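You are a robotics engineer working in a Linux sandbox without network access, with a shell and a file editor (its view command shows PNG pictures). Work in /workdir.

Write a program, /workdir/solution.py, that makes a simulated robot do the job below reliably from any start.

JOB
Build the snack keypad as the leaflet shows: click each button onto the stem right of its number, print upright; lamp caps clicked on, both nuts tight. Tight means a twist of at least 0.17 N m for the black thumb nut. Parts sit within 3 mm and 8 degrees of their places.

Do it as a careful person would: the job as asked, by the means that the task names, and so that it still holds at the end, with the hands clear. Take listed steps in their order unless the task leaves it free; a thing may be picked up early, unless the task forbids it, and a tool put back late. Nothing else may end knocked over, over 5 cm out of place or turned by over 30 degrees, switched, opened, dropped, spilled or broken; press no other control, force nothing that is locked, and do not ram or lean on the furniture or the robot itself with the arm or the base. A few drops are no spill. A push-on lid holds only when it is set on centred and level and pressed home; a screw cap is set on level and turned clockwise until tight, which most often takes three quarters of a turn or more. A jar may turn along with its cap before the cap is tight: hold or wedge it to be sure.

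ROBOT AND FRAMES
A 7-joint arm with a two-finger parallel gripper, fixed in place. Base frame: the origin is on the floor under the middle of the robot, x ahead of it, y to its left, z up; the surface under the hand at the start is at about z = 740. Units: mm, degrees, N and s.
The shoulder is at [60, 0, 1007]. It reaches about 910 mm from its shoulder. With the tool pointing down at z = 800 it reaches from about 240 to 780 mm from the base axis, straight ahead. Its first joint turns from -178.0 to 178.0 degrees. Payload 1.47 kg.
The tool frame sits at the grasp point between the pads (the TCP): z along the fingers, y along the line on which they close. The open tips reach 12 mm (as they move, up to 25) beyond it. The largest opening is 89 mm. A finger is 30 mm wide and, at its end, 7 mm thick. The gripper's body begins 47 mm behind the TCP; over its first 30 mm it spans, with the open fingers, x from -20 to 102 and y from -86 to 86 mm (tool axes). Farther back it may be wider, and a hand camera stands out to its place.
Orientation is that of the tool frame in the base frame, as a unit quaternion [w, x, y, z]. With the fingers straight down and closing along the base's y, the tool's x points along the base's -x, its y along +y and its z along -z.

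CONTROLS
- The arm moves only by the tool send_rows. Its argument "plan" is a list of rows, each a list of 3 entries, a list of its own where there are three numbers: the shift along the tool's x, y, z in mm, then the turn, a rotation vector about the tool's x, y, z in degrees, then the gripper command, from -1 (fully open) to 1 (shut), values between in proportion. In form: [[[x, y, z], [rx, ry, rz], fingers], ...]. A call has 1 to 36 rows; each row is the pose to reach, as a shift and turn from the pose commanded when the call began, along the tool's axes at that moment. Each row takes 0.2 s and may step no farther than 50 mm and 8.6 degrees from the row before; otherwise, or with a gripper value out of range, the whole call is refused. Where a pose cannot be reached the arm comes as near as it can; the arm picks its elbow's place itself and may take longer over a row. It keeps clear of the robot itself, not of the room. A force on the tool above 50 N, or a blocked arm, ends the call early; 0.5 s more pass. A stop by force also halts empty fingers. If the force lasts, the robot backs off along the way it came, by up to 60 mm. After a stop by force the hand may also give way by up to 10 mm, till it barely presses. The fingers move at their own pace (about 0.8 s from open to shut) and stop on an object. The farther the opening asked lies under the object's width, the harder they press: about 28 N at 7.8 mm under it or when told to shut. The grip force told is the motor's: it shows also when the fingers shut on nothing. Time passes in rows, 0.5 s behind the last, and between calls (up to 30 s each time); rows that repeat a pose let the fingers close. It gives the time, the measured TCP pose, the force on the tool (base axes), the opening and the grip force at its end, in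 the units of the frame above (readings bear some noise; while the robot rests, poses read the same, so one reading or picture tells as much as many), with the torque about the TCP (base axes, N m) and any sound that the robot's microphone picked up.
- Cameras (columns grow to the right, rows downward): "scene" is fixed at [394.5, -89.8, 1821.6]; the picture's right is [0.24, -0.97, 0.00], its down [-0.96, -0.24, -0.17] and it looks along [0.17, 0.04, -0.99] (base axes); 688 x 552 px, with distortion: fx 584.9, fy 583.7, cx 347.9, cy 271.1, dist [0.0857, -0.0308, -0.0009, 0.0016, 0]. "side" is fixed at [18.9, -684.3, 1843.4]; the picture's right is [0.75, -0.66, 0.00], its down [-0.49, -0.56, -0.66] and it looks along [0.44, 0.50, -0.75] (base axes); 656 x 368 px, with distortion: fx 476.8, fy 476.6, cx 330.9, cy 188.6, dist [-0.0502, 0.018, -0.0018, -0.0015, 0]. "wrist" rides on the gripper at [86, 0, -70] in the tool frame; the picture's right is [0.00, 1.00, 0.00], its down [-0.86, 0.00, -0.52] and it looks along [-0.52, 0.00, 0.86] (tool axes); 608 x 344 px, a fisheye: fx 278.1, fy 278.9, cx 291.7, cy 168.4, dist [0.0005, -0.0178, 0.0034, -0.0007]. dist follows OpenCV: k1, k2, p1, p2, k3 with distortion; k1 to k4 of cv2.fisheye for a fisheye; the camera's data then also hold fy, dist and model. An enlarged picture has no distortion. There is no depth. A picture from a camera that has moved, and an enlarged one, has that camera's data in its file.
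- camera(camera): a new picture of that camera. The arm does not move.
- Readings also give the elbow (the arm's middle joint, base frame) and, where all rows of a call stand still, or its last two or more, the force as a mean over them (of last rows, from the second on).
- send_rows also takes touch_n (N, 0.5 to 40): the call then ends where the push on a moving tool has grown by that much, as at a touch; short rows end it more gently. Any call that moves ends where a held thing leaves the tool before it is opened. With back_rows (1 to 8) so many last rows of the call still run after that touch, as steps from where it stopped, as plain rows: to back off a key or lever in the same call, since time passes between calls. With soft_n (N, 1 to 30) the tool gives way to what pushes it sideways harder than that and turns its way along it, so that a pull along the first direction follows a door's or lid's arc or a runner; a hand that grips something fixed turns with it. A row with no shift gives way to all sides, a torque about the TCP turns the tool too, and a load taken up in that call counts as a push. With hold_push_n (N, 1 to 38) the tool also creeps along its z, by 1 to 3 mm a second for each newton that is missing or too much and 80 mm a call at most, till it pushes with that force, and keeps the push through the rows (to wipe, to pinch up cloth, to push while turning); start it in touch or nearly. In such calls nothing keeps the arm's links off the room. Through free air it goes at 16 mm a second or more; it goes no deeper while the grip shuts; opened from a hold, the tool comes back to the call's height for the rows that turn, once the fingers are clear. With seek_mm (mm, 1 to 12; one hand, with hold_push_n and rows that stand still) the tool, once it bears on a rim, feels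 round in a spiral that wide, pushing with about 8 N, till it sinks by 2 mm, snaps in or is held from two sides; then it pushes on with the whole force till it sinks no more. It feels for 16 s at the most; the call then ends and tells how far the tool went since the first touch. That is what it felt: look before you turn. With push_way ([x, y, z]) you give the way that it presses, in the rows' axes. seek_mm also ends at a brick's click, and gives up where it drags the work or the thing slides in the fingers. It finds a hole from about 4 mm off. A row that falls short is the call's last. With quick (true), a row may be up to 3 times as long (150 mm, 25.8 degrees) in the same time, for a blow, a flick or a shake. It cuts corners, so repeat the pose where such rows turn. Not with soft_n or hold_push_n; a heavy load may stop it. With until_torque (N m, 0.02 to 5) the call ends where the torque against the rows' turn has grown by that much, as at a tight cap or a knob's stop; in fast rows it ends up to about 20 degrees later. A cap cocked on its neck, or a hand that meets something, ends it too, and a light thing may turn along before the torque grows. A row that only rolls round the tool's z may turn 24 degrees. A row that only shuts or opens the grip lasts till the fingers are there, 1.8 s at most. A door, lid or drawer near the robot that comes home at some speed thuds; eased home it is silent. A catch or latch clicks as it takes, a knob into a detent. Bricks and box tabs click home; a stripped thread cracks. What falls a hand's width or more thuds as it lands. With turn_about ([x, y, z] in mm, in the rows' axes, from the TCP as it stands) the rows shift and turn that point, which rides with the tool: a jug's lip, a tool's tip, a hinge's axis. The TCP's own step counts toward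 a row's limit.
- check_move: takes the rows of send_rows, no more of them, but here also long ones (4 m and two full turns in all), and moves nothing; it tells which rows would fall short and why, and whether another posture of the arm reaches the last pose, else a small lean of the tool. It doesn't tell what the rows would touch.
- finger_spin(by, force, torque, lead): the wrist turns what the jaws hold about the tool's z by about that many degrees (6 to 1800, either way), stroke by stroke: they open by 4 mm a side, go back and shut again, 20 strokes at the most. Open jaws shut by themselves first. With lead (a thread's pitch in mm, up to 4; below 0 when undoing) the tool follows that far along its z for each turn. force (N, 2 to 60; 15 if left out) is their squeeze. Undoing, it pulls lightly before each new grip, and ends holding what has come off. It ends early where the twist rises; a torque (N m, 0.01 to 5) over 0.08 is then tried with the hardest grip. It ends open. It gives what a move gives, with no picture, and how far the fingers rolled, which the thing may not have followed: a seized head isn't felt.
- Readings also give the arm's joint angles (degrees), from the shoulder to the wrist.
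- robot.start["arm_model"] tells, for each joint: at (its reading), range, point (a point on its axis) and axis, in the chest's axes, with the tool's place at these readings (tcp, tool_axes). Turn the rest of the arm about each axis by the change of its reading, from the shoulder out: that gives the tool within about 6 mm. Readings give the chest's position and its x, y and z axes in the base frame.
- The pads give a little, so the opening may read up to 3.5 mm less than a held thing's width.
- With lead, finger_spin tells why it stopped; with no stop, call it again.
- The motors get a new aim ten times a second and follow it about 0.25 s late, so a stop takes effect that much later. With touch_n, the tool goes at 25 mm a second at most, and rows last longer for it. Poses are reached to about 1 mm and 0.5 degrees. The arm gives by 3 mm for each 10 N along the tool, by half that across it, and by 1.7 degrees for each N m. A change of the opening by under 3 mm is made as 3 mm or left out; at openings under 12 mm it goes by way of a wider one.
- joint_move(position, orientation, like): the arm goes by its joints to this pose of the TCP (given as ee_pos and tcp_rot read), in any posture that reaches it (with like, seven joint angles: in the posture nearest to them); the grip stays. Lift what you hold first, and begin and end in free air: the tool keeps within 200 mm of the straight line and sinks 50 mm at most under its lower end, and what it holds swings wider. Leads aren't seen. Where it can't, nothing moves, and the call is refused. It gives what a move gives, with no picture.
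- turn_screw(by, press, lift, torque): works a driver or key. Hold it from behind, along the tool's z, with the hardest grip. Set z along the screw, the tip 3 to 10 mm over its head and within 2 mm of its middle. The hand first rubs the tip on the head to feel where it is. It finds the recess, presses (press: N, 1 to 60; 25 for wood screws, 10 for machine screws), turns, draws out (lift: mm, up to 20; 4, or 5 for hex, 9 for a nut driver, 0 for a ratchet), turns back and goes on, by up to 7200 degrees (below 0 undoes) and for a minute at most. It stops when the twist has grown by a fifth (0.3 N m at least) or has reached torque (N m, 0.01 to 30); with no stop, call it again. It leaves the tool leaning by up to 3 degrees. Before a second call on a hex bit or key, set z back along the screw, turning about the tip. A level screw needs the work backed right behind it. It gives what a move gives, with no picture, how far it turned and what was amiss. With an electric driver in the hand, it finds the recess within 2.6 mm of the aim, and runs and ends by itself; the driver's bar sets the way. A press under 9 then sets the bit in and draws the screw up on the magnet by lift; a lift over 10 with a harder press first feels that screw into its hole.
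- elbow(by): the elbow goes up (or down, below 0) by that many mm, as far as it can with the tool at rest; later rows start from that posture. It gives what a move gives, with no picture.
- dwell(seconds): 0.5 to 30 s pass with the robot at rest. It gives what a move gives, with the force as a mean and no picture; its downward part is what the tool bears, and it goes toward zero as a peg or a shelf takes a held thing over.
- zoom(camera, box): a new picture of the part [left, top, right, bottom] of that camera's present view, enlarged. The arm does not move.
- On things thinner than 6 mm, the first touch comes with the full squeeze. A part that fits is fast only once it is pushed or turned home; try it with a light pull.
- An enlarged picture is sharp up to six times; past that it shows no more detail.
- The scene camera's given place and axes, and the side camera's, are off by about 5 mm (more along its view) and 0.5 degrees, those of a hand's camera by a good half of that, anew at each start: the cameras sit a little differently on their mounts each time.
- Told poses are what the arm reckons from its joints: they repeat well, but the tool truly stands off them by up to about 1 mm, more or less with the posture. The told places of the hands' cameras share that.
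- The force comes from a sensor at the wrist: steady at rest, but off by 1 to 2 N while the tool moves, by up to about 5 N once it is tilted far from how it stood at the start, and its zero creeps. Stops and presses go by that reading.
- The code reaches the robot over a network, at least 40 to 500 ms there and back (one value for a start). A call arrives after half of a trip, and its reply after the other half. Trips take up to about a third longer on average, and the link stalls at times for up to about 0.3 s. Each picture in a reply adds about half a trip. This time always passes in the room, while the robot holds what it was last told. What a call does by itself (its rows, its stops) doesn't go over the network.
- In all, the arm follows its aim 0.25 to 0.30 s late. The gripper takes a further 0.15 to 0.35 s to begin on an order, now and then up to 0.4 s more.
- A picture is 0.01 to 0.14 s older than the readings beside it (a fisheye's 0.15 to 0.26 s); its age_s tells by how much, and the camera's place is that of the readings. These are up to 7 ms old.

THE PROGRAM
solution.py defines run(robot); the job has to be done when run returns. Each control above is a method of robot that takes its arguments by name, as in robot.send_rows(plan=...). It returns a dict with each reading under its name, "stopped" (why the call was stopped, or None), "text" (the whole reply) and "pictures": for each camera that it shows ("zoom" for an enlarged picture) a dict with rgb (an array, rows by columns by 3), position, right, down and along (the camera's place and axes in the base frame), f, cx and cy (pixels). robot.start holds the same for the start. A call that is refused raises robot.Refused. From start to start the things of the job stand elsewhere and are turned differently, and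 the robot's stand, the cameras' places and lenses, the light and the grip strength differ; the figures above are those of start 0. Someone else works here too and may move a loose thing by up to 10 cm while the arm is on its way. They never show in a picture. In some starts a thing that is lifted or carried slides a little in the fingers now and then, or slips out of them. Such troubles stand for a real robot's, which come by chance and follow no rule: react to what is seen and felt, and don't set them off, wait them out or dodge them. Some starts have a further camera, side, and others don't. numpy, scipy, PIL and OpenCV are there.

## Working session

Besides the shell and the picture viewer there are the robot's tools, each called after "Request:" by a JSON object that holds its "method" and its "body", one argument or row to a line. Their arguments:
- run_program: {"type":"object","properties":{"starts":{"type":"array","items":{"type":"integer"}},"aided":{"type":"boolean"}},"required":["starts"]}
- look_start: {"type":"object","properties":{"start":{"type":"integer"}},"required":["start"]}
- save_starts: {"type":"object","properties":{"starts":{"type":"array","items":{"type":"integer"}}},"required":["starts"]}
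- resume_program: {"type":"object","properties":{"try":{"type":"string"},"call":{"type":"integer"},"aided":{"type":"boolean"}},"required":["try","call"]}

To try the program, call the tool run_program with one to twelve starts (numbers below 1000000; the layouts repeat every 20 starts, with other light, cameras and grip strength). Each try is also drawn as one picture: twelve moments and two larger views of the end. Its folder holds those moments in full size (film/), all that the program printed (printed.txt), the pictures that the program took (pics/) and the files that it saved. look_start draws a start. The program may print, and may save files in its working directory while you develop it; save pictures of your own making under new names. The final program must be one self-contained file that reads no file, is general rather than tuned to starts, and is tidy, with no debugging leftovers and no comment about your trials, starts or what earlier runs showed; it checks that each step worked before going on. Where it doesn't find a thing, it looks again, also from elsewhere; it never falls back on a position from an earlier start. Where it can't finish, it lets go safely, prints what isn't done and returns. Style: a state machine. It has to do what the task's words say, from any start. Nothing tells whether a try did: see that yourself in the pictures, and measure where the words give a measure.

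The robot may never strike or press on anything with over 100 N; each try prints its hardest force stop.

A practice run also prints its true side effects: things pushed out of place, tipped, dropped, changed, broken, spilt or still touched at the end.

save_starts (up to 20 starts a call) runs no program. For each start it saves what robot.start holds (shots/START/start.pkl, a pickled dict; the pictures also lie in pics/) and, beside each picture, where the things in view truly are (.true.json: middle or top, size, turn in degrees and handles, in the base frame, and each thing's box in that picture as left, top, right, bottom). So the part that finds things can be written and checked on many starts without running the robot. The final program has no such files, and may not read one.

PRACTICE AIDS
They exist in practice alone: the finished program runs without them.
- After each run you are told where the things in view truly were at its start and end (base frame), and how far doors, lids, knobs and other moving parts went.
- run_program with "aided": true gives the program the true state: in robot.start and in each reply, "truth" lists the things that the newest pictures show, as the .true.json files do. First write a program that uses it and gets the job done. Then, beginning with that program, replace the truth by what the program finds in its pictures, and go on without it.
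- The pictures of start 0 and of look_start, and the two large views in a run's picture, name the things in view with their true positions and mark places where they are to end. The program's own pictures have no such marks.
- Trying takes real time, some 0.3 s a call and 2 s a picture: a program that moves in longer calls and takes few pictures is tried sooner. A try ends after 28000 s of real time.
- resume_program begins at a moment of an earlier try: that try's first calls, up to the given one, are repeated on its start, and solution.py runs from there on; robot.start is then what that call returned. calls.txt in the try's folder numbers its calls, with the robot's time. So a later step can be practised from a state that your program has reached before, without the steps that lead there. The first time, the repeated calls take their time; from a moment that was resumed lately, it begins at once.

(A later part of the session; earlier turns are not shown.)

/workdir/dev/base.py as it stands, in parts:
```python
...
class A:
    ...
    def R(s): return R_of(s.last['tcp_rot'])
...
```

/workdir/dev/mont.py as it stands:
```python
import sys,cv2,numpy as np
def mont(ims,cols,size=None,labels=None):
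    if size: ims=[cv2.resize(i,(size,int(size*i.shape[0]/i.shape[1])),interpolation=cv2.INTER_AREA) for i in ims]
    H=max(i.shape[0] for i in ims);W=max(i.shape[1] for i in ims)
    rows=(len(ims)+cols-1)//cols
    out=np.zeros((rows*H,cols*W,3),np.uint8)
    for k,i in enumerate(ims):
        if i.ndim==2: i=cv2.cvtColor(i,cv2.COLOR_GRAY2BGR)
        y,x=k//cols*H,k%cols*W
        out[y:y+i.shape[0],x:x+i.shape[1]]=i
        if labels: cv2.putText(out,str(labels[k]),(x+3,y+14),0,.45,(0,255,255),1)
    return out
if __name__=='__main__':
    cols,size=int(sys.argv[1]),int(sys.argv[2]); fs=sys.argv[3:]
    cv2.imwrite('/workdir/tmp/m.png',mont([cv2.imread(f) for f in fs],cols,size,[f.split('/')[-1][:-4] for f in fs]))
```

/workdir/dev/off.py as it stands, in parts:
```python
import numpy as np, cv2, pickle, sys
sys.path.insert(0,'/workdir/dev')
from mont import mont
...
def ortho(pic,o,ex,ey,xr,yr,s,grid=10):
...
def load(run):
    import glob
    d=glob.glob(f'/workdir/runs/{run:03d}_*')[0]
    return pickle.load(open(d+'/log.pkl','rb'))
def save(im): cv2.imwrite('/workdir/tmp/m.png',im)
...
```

View /workdir/tmp/m.png

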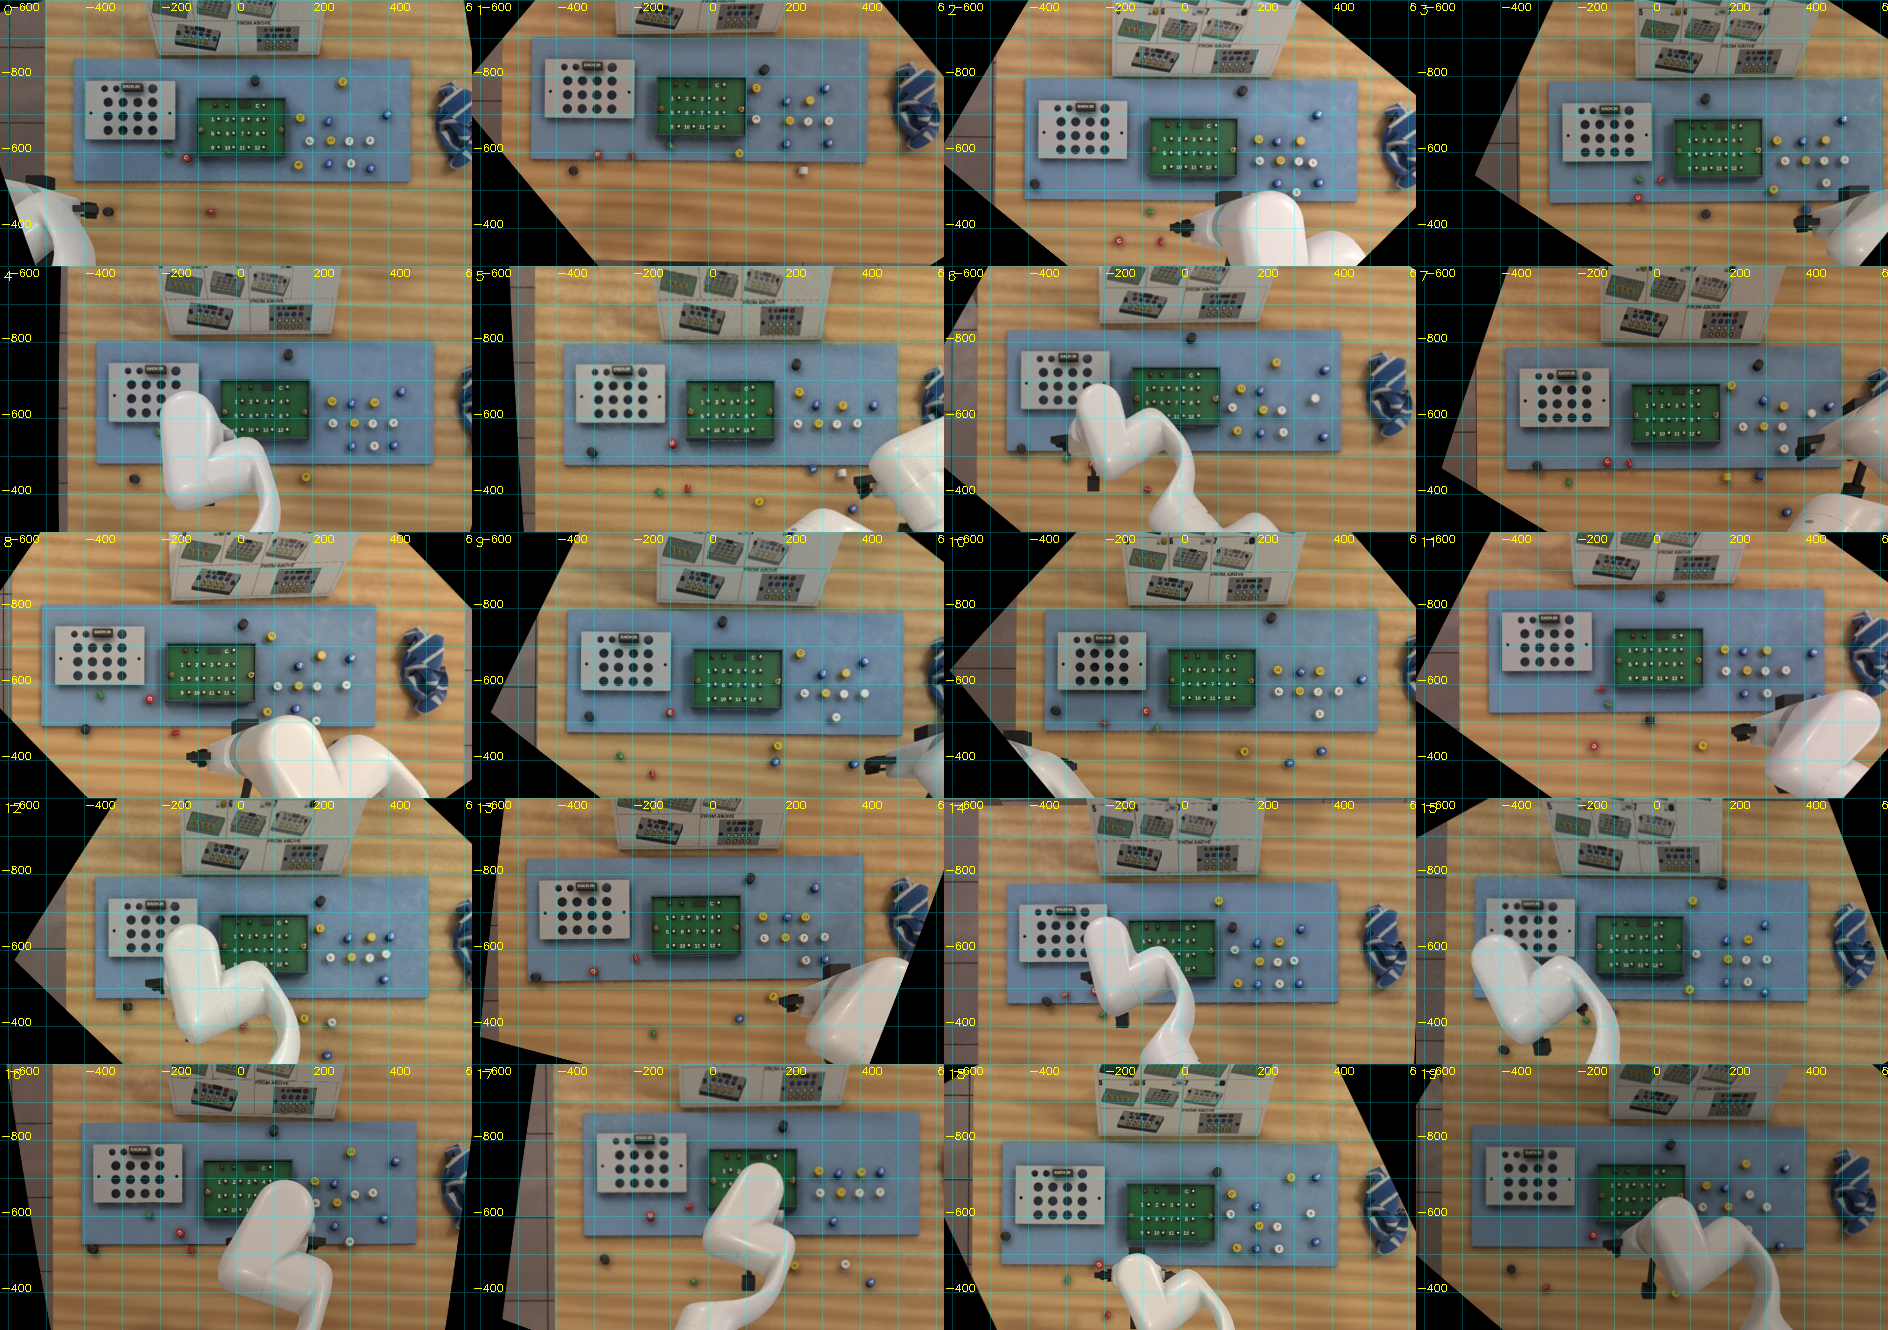

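```bash
cd /workdir; cat >> dev/off.py <<'E'
def und(p):
    p=dict(p); K=np.array([[p['f'],0,p['cx']],[0,p['fy'],p['cy']],[0,0,1]]); K2=K.copy(); K2[1,1]=p['f']
    p['rgb']=cv2.undistort(p['rgb'],K,np.array(p['dist']),None,K2); return p
E
cat > dev/v6.py <<'E'
import sys,json,glob; sys.path.insert(0,'dev')
from off import *
ims=[]
for lean in (10,15,20):
  for s,c in ((18,'scene'),(18,'side'),(0,'side')):
    st=pickle.load(open(f'shots/{s}/start.pkl','rb'))
    p=und(st['pictures'][c]); bx={18:610,0:660}[s]; by={18:30,0:-20}[s]
    up=np.array([np.sin(np.radians(lean)),0,np.cos(np.radians(lean))])
    ims.append(ortho(p,np.array([bx+195,by,740.]),np.array([0,-1.,0]),-up,(-280,280),(-380,30),1,grid=50))
save(mont(ims,3))
E
python3 dev/v6.py
```

```text
(no output)
```

View /workdir/tmp/m.png

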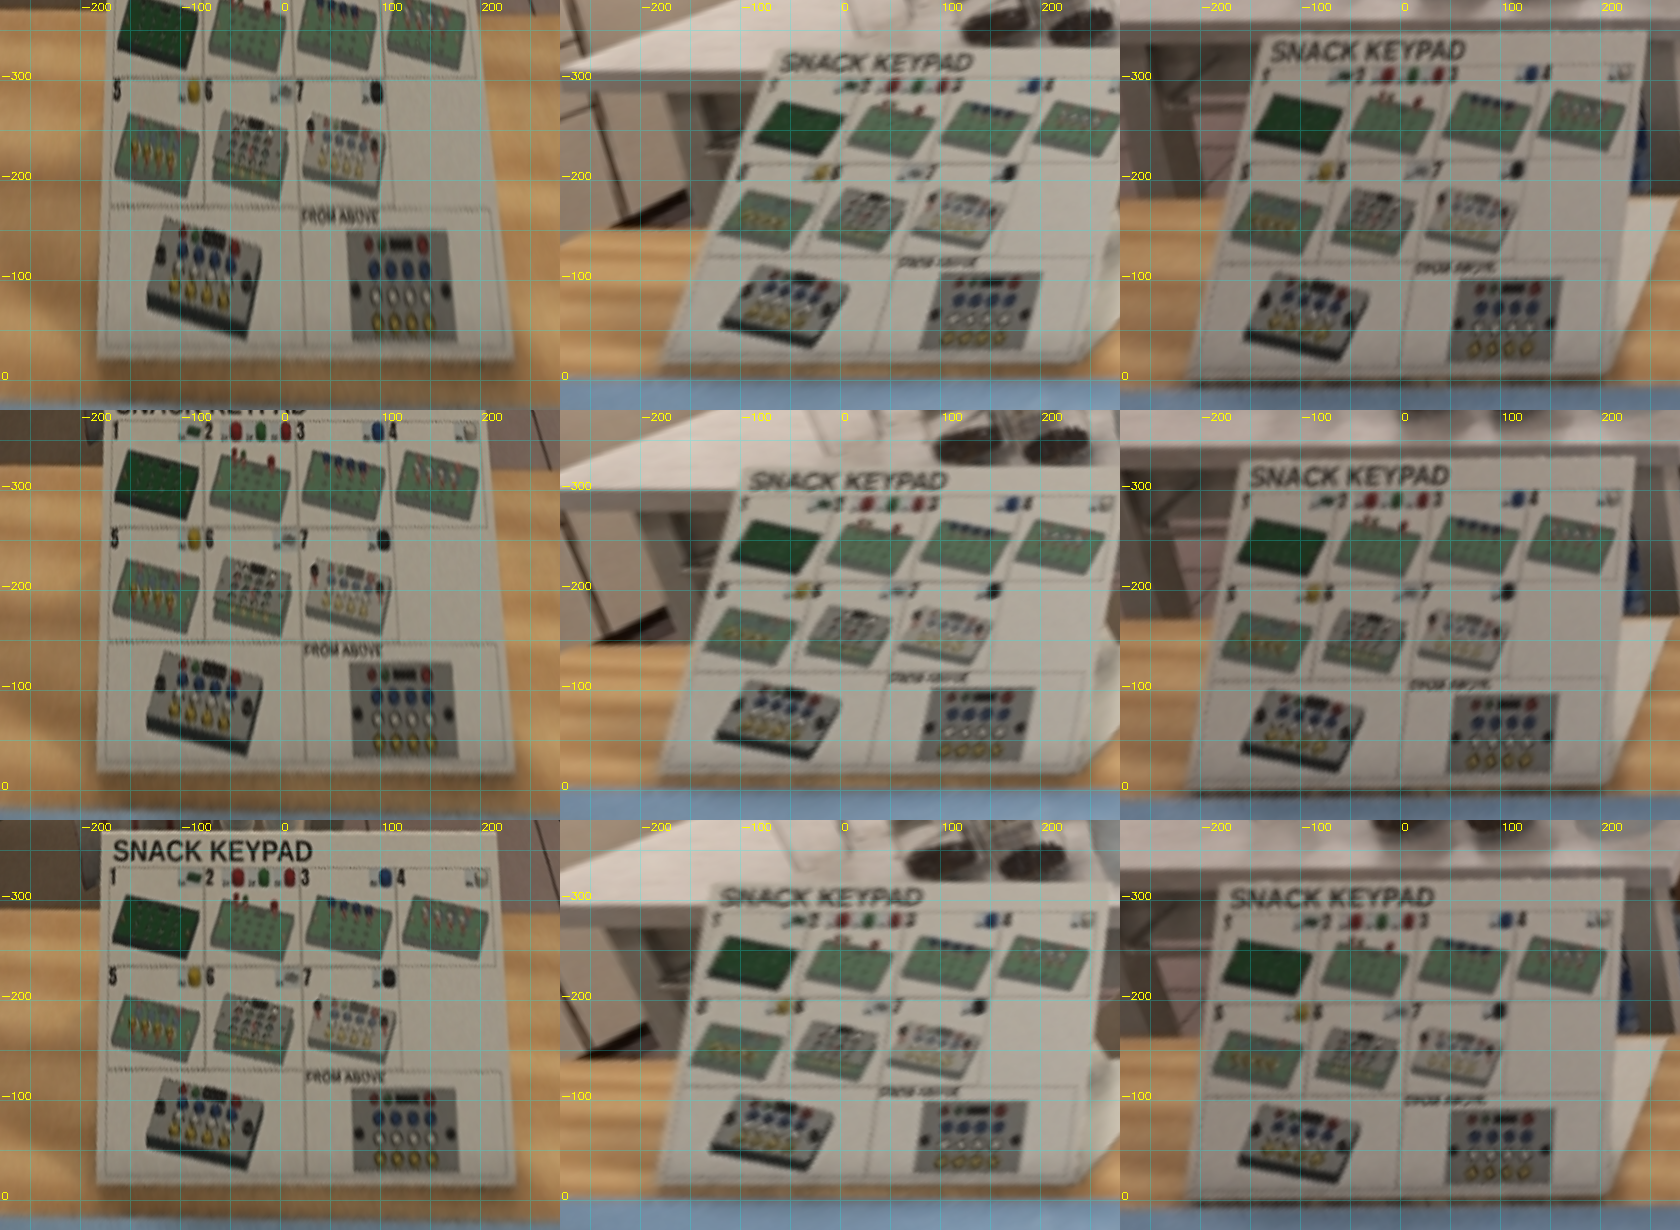

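```bash
cd /workdir
cat > dev/v7.py <<'E'
import sys,json,glob; sys.path.insert(0,'dev')
from off import *
def plot(rgb):
    a=cv2.GaussianBlur(rgb,(0,0),1).reshape(-1,3).astype(float)+4
    l=np.log(a); u=l[:,0]-l[:,2]; v=l[:,1]-(l[:,0]+l[:,2])/2
    S=300; x=np.clip((u*70+130).astype(int),0,S-1); y=np.clip((110-v*70).astype(int),0,199)
    cnt=np.zeros((200,S)); np.add.at(cnt,(y,x),1)
    col=np.zeros((200,S,3)); np.add.at(col,(y,x),a[:,::-1]/a.max(1,keepdims=True))
    im=(col/np.maximum(cnt,1)[...,None]*np.clip(np.log1p(cnt)/5,0,1)[...,None]*255).astype(np.uint8)
    for k in (-1,0,1,2): cv2.line(im,(130+70*k,0),(130+70*k,199),(60,60,60))
    for k in (-1,0,1): cv2.line(im,(0,110+70*k),(S,110+70*k),(60,60,60))
    return im
ims=[];lab=[]
for s in (1,25,31,52,19):
    L=pickle.load(open(f'runs/012_start{s}/log.pkl','rb'))
    ims.append(plot(np.vstack([l['pic']['rgb'] for l in L[4:6]]))); lab.append(f'{s} scene')
    lk=[l for l in L if l['tag'].startswith('look')]
    for k in (2,7,11,13,15): ims.append(plot(lk[min(k,len(lk)-1)]['pic']['rgb'])); lab.append(f'{s} {k}')
save(mont(ims,6,None,lab))
E
python3 dev/v7.py
```

```text
(no output)
```

View /workdir/tmp/m.png

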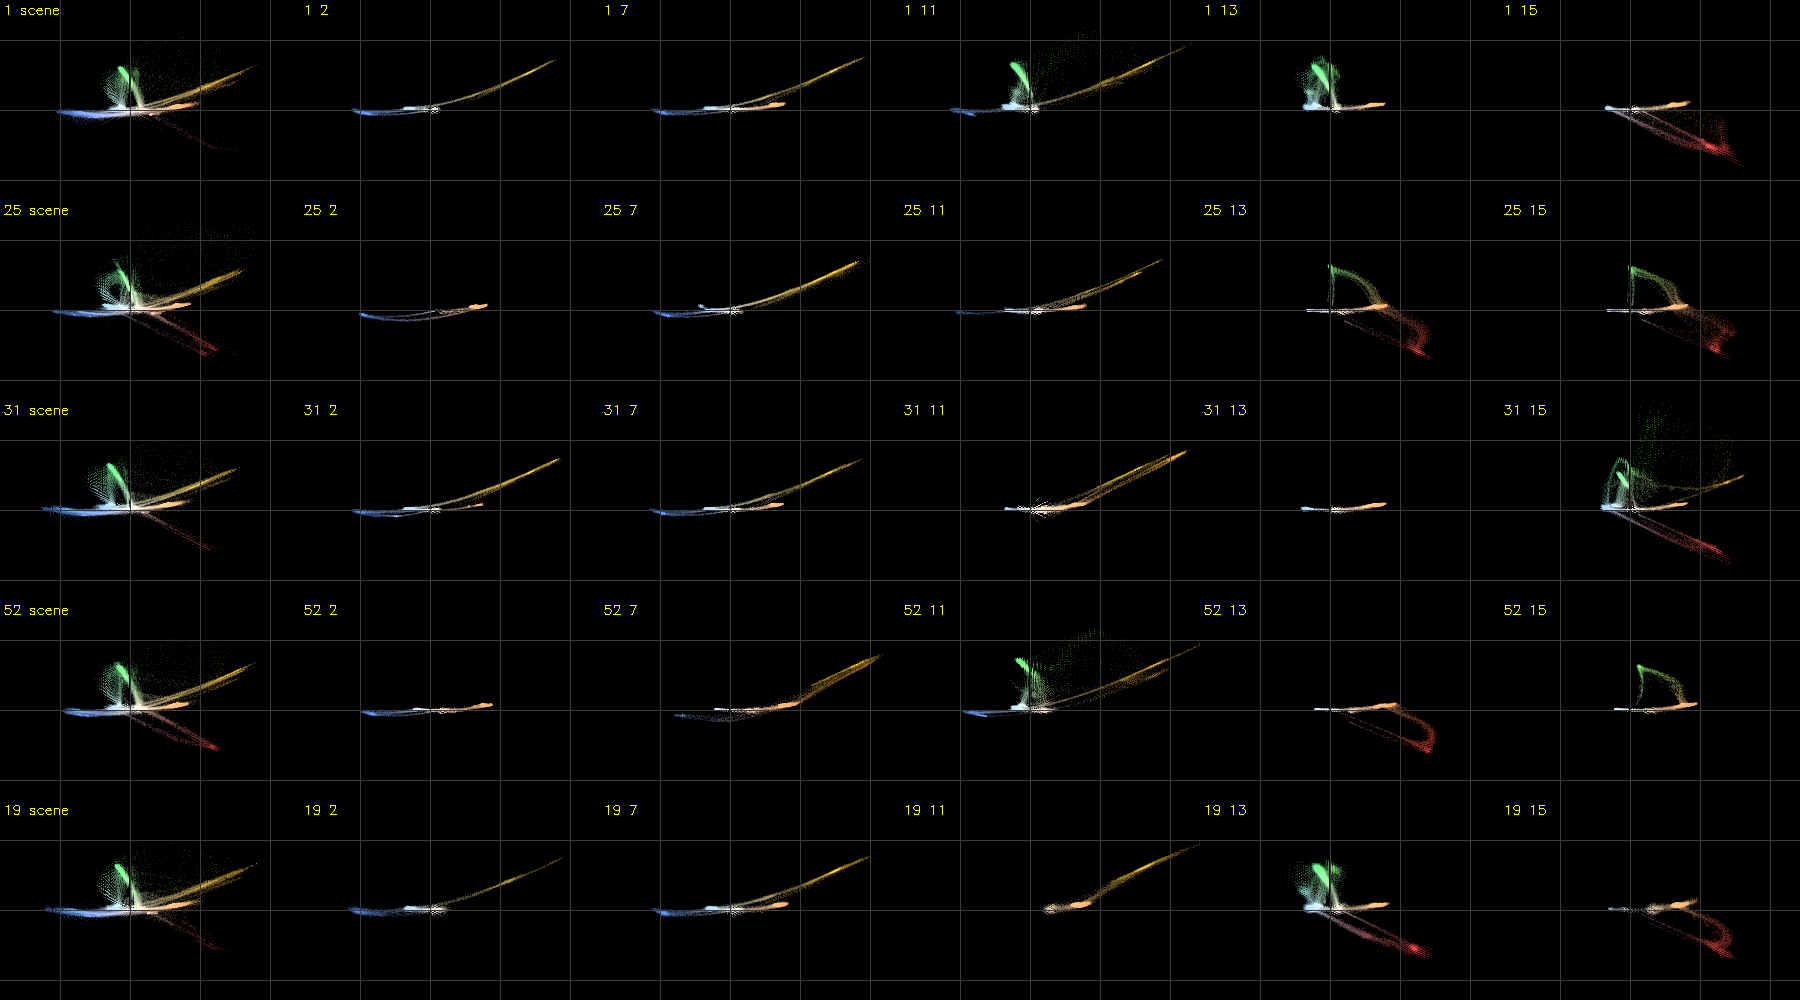

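```bash
cd /workdir; cat > dev/v8.py <<'E'
import sys,json,glob; sys.path.insert(0,'dev')
from off import *
def R_of(q): return Rot.from_quat([q[1],q[2],q[3],q[0]]).as_matrix()
for s in range(0,20,3):
    st=pickle.load(open(f'shots/{s}/start.pkl','rb')); w=st['pictures']['wrist']; R=R_of(st['tcp_rot'])
    print(s,R.T@(w['position']-np.array(st['ee_pos'])),R.T@w['along']*100,w['f'],w['cx'],w['cy'],w['rgb'].shape,st['pictures']['scene']['rgb'].shape,st['pictures']['scene']['f'])
print(w.keys())
L=pickle.load(open(f'runs/012_start1/log.pkl','rb'))
for l in L[7:22]:
    w=l['pic']; R=l['R']; print(l['tag'],R.T@(w['position']-l['p']),R.T@w['along']*100,R.T@w['right']*100,round(w['f']),w['cx'],w['cy'])
E
python3 dev/v8.py; sed -n 1,14p runs/012_start1/calls.txt | cut -c1-250
```

```text
0 [ 86.8    0.33 -69.9 ] [-51.71   0.01  85.6 ] 278.1 291.7 168.4 (344, 608, 3) (552, 688, 3) 584.9
3 [ 86.9   0.1 -70.6] [-51.77  -0.02  85.56] 278.1 291.7 168.4 (344, 608, 3) (552, 688, 3) 716.3
6 [ 86.8    0.56 -70.5 ] [-51.69   0.16  85.6 ] 278.1 291.7 168.4 (344, 608, 3) (552, 688, 3) 739.4
9 [ 86.5  -0.7 -70.3] [-51.6    0.21  85.66] 278.1 291.7 168.4 (344, 608, 3) (552, 688, 3) 642.9
12 [ 85.46  -0.24 -70.37] [-51.71  -0.05  85.59] 278.1 291.7 168.4 (344, 608, 3) (552, 688, 3) 597.1
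15 [ 85.36   0.7  -70.67] [-51.62   0.08  85.65] 278.1 291.7 168.4 (344, 608, 3) (552, 688, 3) 739.4
18 [ 85.6   0.5 -70.6] [-51.68  -0.06  85.61] 278.1 291.7 168.4 (344, 608, 3) (552, 688, 3) 728.5
dict_keys(['position', 'right', 'down', 'along', 'f', 'cx', 'cy', 'fy', 'dist', 'model', 'age_s', 'rgb'])
board [ 85.72   0.75 -70.51] [-51.77   0.21  85.56] [  0.01 100.    -0.23] 439 296.9 397.3
board [ 85.93  -0.61 -71.06] [-51.88   0.11  85.49] [ 0.12 99.99 -0.07] 428 172.3 380.0
board [ 86.54   0.25 -70.26] [-51.6    0.08  85.66] [ 0.04 99.99 -0.07] 434 431.3 379.5
board [ 86.13   1.11 -70.63] [-51.68   0.18  85.61] [  0.16 100.    -0.11] 426 206.9 294.7
look number button [ 86.34   0.9  -71.24] [-51.66   0.25  85.62] [  0.03 100.    -0.27] 689 303.0 468.9
look number button [ 86.43   0.21 -69.73] [-51.69   0.18  85.61] [  0.12 100.    -0.13] 696 306.8 472.2
hover number button [ 85.95  -0.55 -70.27] [-51.84  -0.05  85.51] [  0.02 100.     0.07] 1781 303.4 307.7
look number button [ 86.29   1.35 -69.78] [-51.95  -0.05  85.44] [ -0.22 100.    -0.07] 698 300.7 470.0
hover number button [ 85.88   0.81 -70.35] [-51.64   0.11  85.62] [  0.26 100.     0.03] 1828 313.9 93.9
look number button [ 86.26   0.74 -70.31] [-51.92  -0.02  85.48] [  0.08 100.     0.06] 695 311.2 472.7
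look number button [ 85.72   0.34 -70.42] [-51.72   0.11  85.58] [ -0.02 100.01  -0.13] 696 301.0 471.9
hover number button [ 85.54  -0.29 -70.4 ] [-51.81   0.1   85.54] [  0.07 100.    -0.07] 1779 298.8 306.8
look number button [ 86.02   0.1  -70.53] [-51.73   0.2   85.58] [ 0.24 99.99 -0.1 ] 695 306.0 472.7
hover number button [ 85.72  -0.1  -70.65] [-51.93   0.15  85.46] [ -0.08 100.    -0.22] 1772 300.9 298.3
look number button [ 86.     0.4  -70.82] [-51.74   0.22  85.58] [  0.09 100.    -0.2 ] 695 300.4 469.1
1 3.5 s send_rows
2 3.5 s camera
3 3.6 s zoom
4 3.7 s zoom
5 3.8 s zoom
6 3.9 s zoom
7 4.0 s zoom
8 4.2 s zoom
9 8.2 s send_rows
10 8.3 s zoom
11 11.7 s send_rows
12 11.7 s zoom
13 16.4 s send_rows
14 18.1 s send_rows
```

```bash
cd /workdir; cat > dev/v8.py <<'E'
import sys,json,glob; sys.path.insert(0,'dev')
from off import *
for r in (9,10):
  L=load(r)
  for l in L:
    if l['cam']!='wrist': continue
    w=l['pic']; R=l['R']; print(r,l['tag'][:12],l['p'],w['position']-l['p']-R@[86,0,-70.3],l['last']['contact_force'])
E
python3 dev/v8.py | head -50
```

```text
9 in7 [594.  -87.8 808.6] [0.9 0.1 0.1] [-0.8, -0.6, 3.1]
9 in6 [593.5 -50.1 807.8] [1.1  0.31 0.1 ] [1.0, 0.1, 0.1]
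9 in5 [592.7 -12.1 807.4] [ 1.28 -0.06  0.16] [0.3, -0.6, 0.4]
9 in8 [ 593.1 -126.   806.8] [1.04 0.19 0.02] [0.3, -0.2, 0.9]
9 in11 [557.5 -88.  809.6] [ 1.37 -0.   -0.08] [3.4, -1.5, -1.7]
9 in10 [558.1 -49.7 810.3] [ 1.36 -0.2   0.17] [-1.8, -0.3, 4.3]
9 in12 [ 557.2 -125.5  809.2] [ 1.47 -0.07  0.02] [0.4, -1.7, 3.3]
9 in1 [627.2 -11.2 815.1] [1.18 0.2  0.26] [1.8, -0.4, 5.5]
10 nut [462.1 299.9 849.8] [0.89 0.35 0.36] [0.1, 0.1, -0.2]
10 nut [461.8 300.  850. ] [ 0.64  0.5  -0.32] [-0.2, -0.3, 0.1]
10 nut [ 717.7 -272.6  850.2] [1.16 0.28 0.11] [0.2, -0.1, 0.0]
10 nut [ 717.9 -272.8  849.4] [0.66 0.5  0.06] [0.0, -0.1, -0.3]
10 inhand [705.3 207.3 871.7] [1.21 0.08 0.46] [0.0, 0.0, -1.7]
10 above [658.6 -78.  834.9] [0.99 0.32 0.09] [0.0, -0.1, -1.4]
10 after [658.3 -77.9 909.2] [ 1.1  -0.18  0.5 ] [0.4, 0.2, -0.2]
```

```bash
mkdir -p /workdir/src; cd /workdir
cat > src/10_head.py <<'E'
"""Builds the snack keypad: lamp caps and buttons, then the face plate, then both thumb nuts.

Units are mm, degrees and N. The hand's orientation is written as a heading (the way its camera
side faces) and a tilt about the line on which the fingers close (above 0 lifts the camera side).
"""
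import base64
import itertools
import zlib
from dataclasses import dataclass, field

import cv2
import numpy as np
from scipy import ndimage
from scipy.optimize import least_squares
from scipy.spatial.transform import Rotation

EX, EY, UP = np.eye(3)


# ---------------------------------------------------------------- geometry

def unit(v):
    return v / np.maximum(np.linalg.norm(v, axis=-1, keepdims=True), 1e-9)


def wrap(angle):
    return (angle + 180) % 360 - 180


def turn(vector):
    """The rotation matrix of a rotation vector in degrees."""
    return cv2.Rodrigues(np.radians(np.asarray(vector, float)))[0]


def turn_vector(rot):
    return Rotation.from_matrix(rot).as_rotvec(degrees=True)


def bearing(v):
    return float(np.degrees(np.arctan2(v[1], v[0])))


def angle_between(a, b):
    return float(np.degrees(np.arccos(np.clip(unit(a) @ unit(b), -1, 1))))


def level(heading):
    return turn(UP * heading) @ EX


def hand(heading, tilt=0.0):
    return turn(UP * heading) @ np.diag([1.0, -1.0, -1.0]) @ turn(EY * tilt)


@dataclass
class Pose:
    at: np.ndarray
    rot: np.ndarray = field(default_factory=lambda: np.eye(3))

    def place(self, points):
        return np.asarray(points, float) @ self.rot.T + self.at

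    def local(self, points):
        return (np.asarray(points, float) - self.at) @ self.rot

    def __matmul__(self, other):
        return Pose(self.place(other.at), self.rot @ other.rot)

    def inverse(self):
        return Pose(-self.at @ self.rot, self.rot.T)

    def shifted(self, by):
        return Pose(self.at + by, self.rot)

    @property
    def axis(self):
        return self.rot[:, 2]

    @property
    def lean(self):
        return angle_between(self.axis, UP)

    @property
    def yaw(self):
        return bearing(self.rot[:, 0])
E
cat > src/20_shapes.py <<'E'


# ---------------------------------------------------------------- shapes

class Shape:
    """Points on the edges of a solid, each with its tangent and the normals of its two faces."""

    def __init__(self, *edge_lists):
        rows = [np.broadcast_arrays(*[np.atleast_2d(np.asarray(v, float)) for v in edge])
                for edges in edge_lists for edge in edges]
        self.points, self.tangents, self.face_a, self.face_b, crease = map(np.vstack, zip(*rows))
        self.crease = crease[:, 0] > 0

    def edges_seen(self, pose, eye):
        """The edge points that face the eye, the way out across each, and which are outline."""
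        sight = pose.local(eye) - self.points
        a, b = (np.sum(face * sight, axis=1) > 0 for face in (self.face_a, self.face_b))
        seen = (a != b) | (a & self.crease)
        across = unit(np.cross(self.tangents[seen], sight[seen]))
        outward = np.sum(across * (self.face_a + self.face_b)[seen], axis=1, keepdims=True) >= 0
        return pose.place(self.points[seen]), np.where(outward, across, -across) @ pose.rot.T, (a != b)[seen]


def lathe(profile, centre=(0, 0, 0), count=60):
    """The edges of a solid of revolution from its (radius, height, is a crease) corners."""
    def spokes(offset):
        angles = (np.arange(count) + offset) * 2 * np.pi / count
        return np.column_stack([np.cos(angles), np.sin(angles), np.zeros(count)])

    out, before, after = spokes(0), spokes(-0.5), spokes(0.5)
    corners = np.array(profile, float)[:, :2]
    slopes = unit(np.diff(corners, axis=0))
    edges = []
    for k, ((r, z), (dr, dz)) in enumerate(zip(corners, slopes)):
        if k:
            below = slopes[k - 1]
            edges.append((centre + out * r + UP * z, np.cross(UP, out), out * below[1] - UP * below[0],
                          out * dz - UP * dr, profile[k][2]))
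        if dz:
            length = np.linalg.norm(corners[k + 1] - corners[k])
            steps = max(1, round(length))
            for s in (np.arange(steps) + 0.5) * length / steps:
                edges.append((centre + out * (r + s * dr) + UP * (z + s * dz), out * dr + UP * dz,
                              before * dz - UP * dr, after * dz - UP * dr, False))
    return edges


def block(low, high, spacing=1.0):
    """The edges of a box."""
    edges = []
    for along in range(3):
        i, j = (along + 1) % 3, (along + 2) % 3
        for si, sj in itertools.product((0, 1), repeat=2):
            run = np.arange(low[along] + spacing / 2, high[along], spacing)
            points = np.zeros((len(run), 3))
            points[:, along], points[:, i], points[:, j] = run, (low, high)[si][i], (low, high)[sj][j]
            axes = np.eye(3)
            edges.append((points, axes[along], axes[i] * (2 * si - 1), axes[j] * (2 * sj - 1), False))
    return edges
E
cat > src/30_view.py <<'E'


# ---------------------------------------------------------------- pictures

def ramp(value, low, high):
    return np.clip((value - low) / (high - low), 0, 1)


def tones_of(rgb):
    """Log brightness, red against blue, and green against both."""
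    r, g, b = np.moveaxis(np.log(rgb.astype(np.float32) + 5), -1, 0)
    return np.dstack([(r + 2 * g + b) / 4, r - b, g - (r + b) / 2])


def colour_share(tones, colour):
    """How much each pixel looks like a colour of the kit, from 0 to 1, in balanced tones."""
    light, warm, green = np.moveaxis(tones, -1, 0)
    plain = ramp(abs(green), 0.25, 0.12)
    if colour == "red":
        return ramp(green, -0.08, -0.3) * ramp(warm, 0.1, 0.4)
    if colour == "green":
        return ramp(green, 0.13, 0.35) * ramp(warm, 0.9, 0.6)
    if colour == "yellow":
        return ramp(green, 0.15, 0.35) * ramp(warm, 0.6, 1.0)
    if colour == "blue":
        return ramp(warm, -0.45, -0.75)
    if colour == "white":
        return plain * ramp(warm, -0.22, -0.08) * ramp(warm, 0.52, 0.36) * ramp(light, -0.45, -0.2)
    if colour == "mat":
        return plain * ramp(warm, -0.08, -0.2) * ramp(warm, -0.75, -0.5) * ramp(light, -0.7, -0.5)
    return plain * ramp(light, -0.35, -0.65) * ramp(warm, -0.75, -0.55)


class View:
    """An enlarged picture, which is that of a pinhole camera."""

    def __init__(self, picture, cast=(0, 0)):
        self.camera = Pose(np.array(picture["position"], float),
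                           np.column_stack([picture["right"], picture["down"], picture["along"]]))
        self.focal, self.middle = picture["f"], np.array([picture["cx"], picture["cy"]])
        self.rgb = picture["rgb"]
        self.tones = tones_of(cv2.GaussianBlur(self.rgb.astype(np.float32), (0, 0), 0.8))
        self.tones -= np.float32([np.percentile(self.tones[::4, ::4, 0], 70), *cast])

    def project(self, points):
        local = self.camera.local(points)
        return local[..., :2] / np.maximum(local[..., 2:], 1) * self.focal + self.middle

    def shows(self, points, margin=0):
        pixels = self.project(points)
        return np.all((pixels >= margin) & (pixels <= np.array(self.rgb.shape[1::-1]) - 1 - margin), axis=-1)

    def sample(self, points, image=None):
        """The tones (or another image of this view) at a two-dimensional array of points."""
        pixels = self.project(points).astype(np.float32)
        return cv2.remap(self.tones if image is None else image, pixels[..., 0], pixels[..., 1],
                         cv2.INTER_LINEAR, borderMode=cv2.BORDER_REPLICATE)

    def pixel_size(self, point):
        return self.camera.local(point)[2] / self.focal

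    def at_height(self, point, z):
        """Where the line of sight through a point passes a height."""
        sight = point - self.camera.at
        return self.camera.at + sight * (z - self.camera.at[2]) / sight[2]


def sheet(pose, half_x, half_y, step):
    """A grid of points in the x-y plane of a pose; rows run along its x, columns along its y."""
    x, y = np.meshgrid(*[np.arange(-round(h / step), round(h / step) + 1) * step for h in (half_x, half_y)],
                       indexing="ij")
    return pose.place(np.dstack([x, y, np.zeros_like(x)]))


def find_edges(view, points, across, outline, reach, colour):
    """How far across each point the picture's edge lies, and how clear it is from 0 to 1."""
    pixel = view.pixel_size(points.mean(axis=0))
    offsets = np.linspace(-2.5, 2.5, 21) * reach
    gap = max(reach / 4, 1.2 * pixel)
    inner, outer = (view.sample(points[:, None] + across[:, None] * (offsets + s)[:, None]) for s in (-gap, gap))
    strength = np.linalg.norm((outer - inner) * np.float32([1, 1, 1.5]), axis=-1)
    if colour and reach > 0.3:
        leaves = colour_share(inner, colour) - colour_share(outer, colour)
        strength = np.minimum(strength, 0.3) + 0.6 * np.maximum(leaves, 0) * outline[:, None]
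    weight = strength ** 3 * np.exp(-0.5 * (offsets / reach) ** 2) + 1e-9
    offset = weight @ offsets / weight.sum(axis=1)
    peak = weight.max(axis=1) ** (1 / 3)
    return offset, peak ** 2 / (peak ** 2 + 0.12 ** 2) * view.shows(points, 2)


def fit_shape(views, shape, guess, spread, colour=None, reaches=(1.5, 1, 0.6, 0.4, 0.25, 0.2), hidden=None):
    """Moves a shape until its edges lie on those of the pictures; gives the pose and a score to 1.

    spread is how far the guess may be off: three shifts and three turns in the base's axes.
    """
    pose, moved = guess, np.zeros(6)
    prior = np.diag(1 / np.square(np.r_[spread[:3], np.radians(spread[3:])]))
    score = 0.0
    for reach in np.repeat(reaches, 2):
        normal, pull, marks = prior.copy(), -prior @ moved, []
        for view in views:
            points, across, outline = shape.edges_seen(pose, view.camera.at)
            free = view.shows(points, 2) & (True if hidden is None else ~hidden(view, points))
            if free.sum() < 8:
                continue
            points, across, outline = points[free], across[free], outline[free]
            offset, clear = find_edges(view, points, across, outline, reach, colour)
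            blur = max(reach, view.pixel_size(pose.at))
            weight = clear / (1 + (offset / blur) ** 2) / (3 * blur) ** 2
            slopes = np.hstack([across, np.cross(points - pose.at, across)])
            normal += slopes.T @ (slopes * weight[:, None])
            pull += slopes.T @ (weight * offset)
            marks.append(np.mean(clear * np.exp(-(offset / blur) ** 2)))
        step = np.linalg.solve(normal, pull)
        moved += step
        pose = Pose(pose.at + step[:3], turn(np.degrees(step[3:])) @ pose.rot)
        score = float(np.mean(marks)) if marks else 0.0
    return pose, score
E
cat > dev/lib.py <<'E'
import sys,glob,pickle,json,time
sys.path.insert(0,'/workdir/dev')
from mont import mont
import numpy as np
np.set_printoptions(precision=2,suppress=True,linewidth=170)
exec(compile(''.join(open(f).read() for f in sorted(glob.glob('/workdir/src/*.py'))),'SRC','exec'))
def save(im): cv2.imwrite('/workdir/tmp/m.png',im)
def log12(s): return pickle.load(open(f'/workdir/runs/012_start{s}/log.pkl','rb'))
def draw(view,items,centre=None,half=None,size=300):
    "items: list of (shape,pose); crop about centre"
    im=view.rgb[...,::-1]; 
    if centre is None: c=np.array(im.shape[1::-1])/2; h=max(im.shape)/2
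    else: c=view.project(centre); h=half/view.pixel_size(centre)
    k=size/2/h; M=np.array([[k,0,size/2-k*c[0]],[0,k,size/2-k*c[1]]])
    im=cv2.warpAffine(np.ascontiguousarray(im),M,(size,size)); im=(255*(im/255.)**.75).astype(np.uint8)
    for shape,pose in items:
        P,a,o=shape.edges_seen(pose,view.camera.at)
        for uv,oo in zip(view.project(P)*k+M[:,2],o):
            if abs(uv).max()<5000: cv2.circle(im,(int(uv[0]*16),int(uv[1]*16)),10,(255,0,255) if oo else (0,255,0),-1,cv2.LINE_AA,4)
    return im
E
cat > dev/t1.py <<'E'
import sys; sys.path.insert(0,'dev')
from lib import *
ims=[]
for s in (1,25,52):
    L=log12(s)
    for l in L[7:11]: ims.append(l['pic']['rgb'][...,::-1])
save(mont(ims,4,460))
E
python3 dev/t1.py
```

```text
(no output)
```

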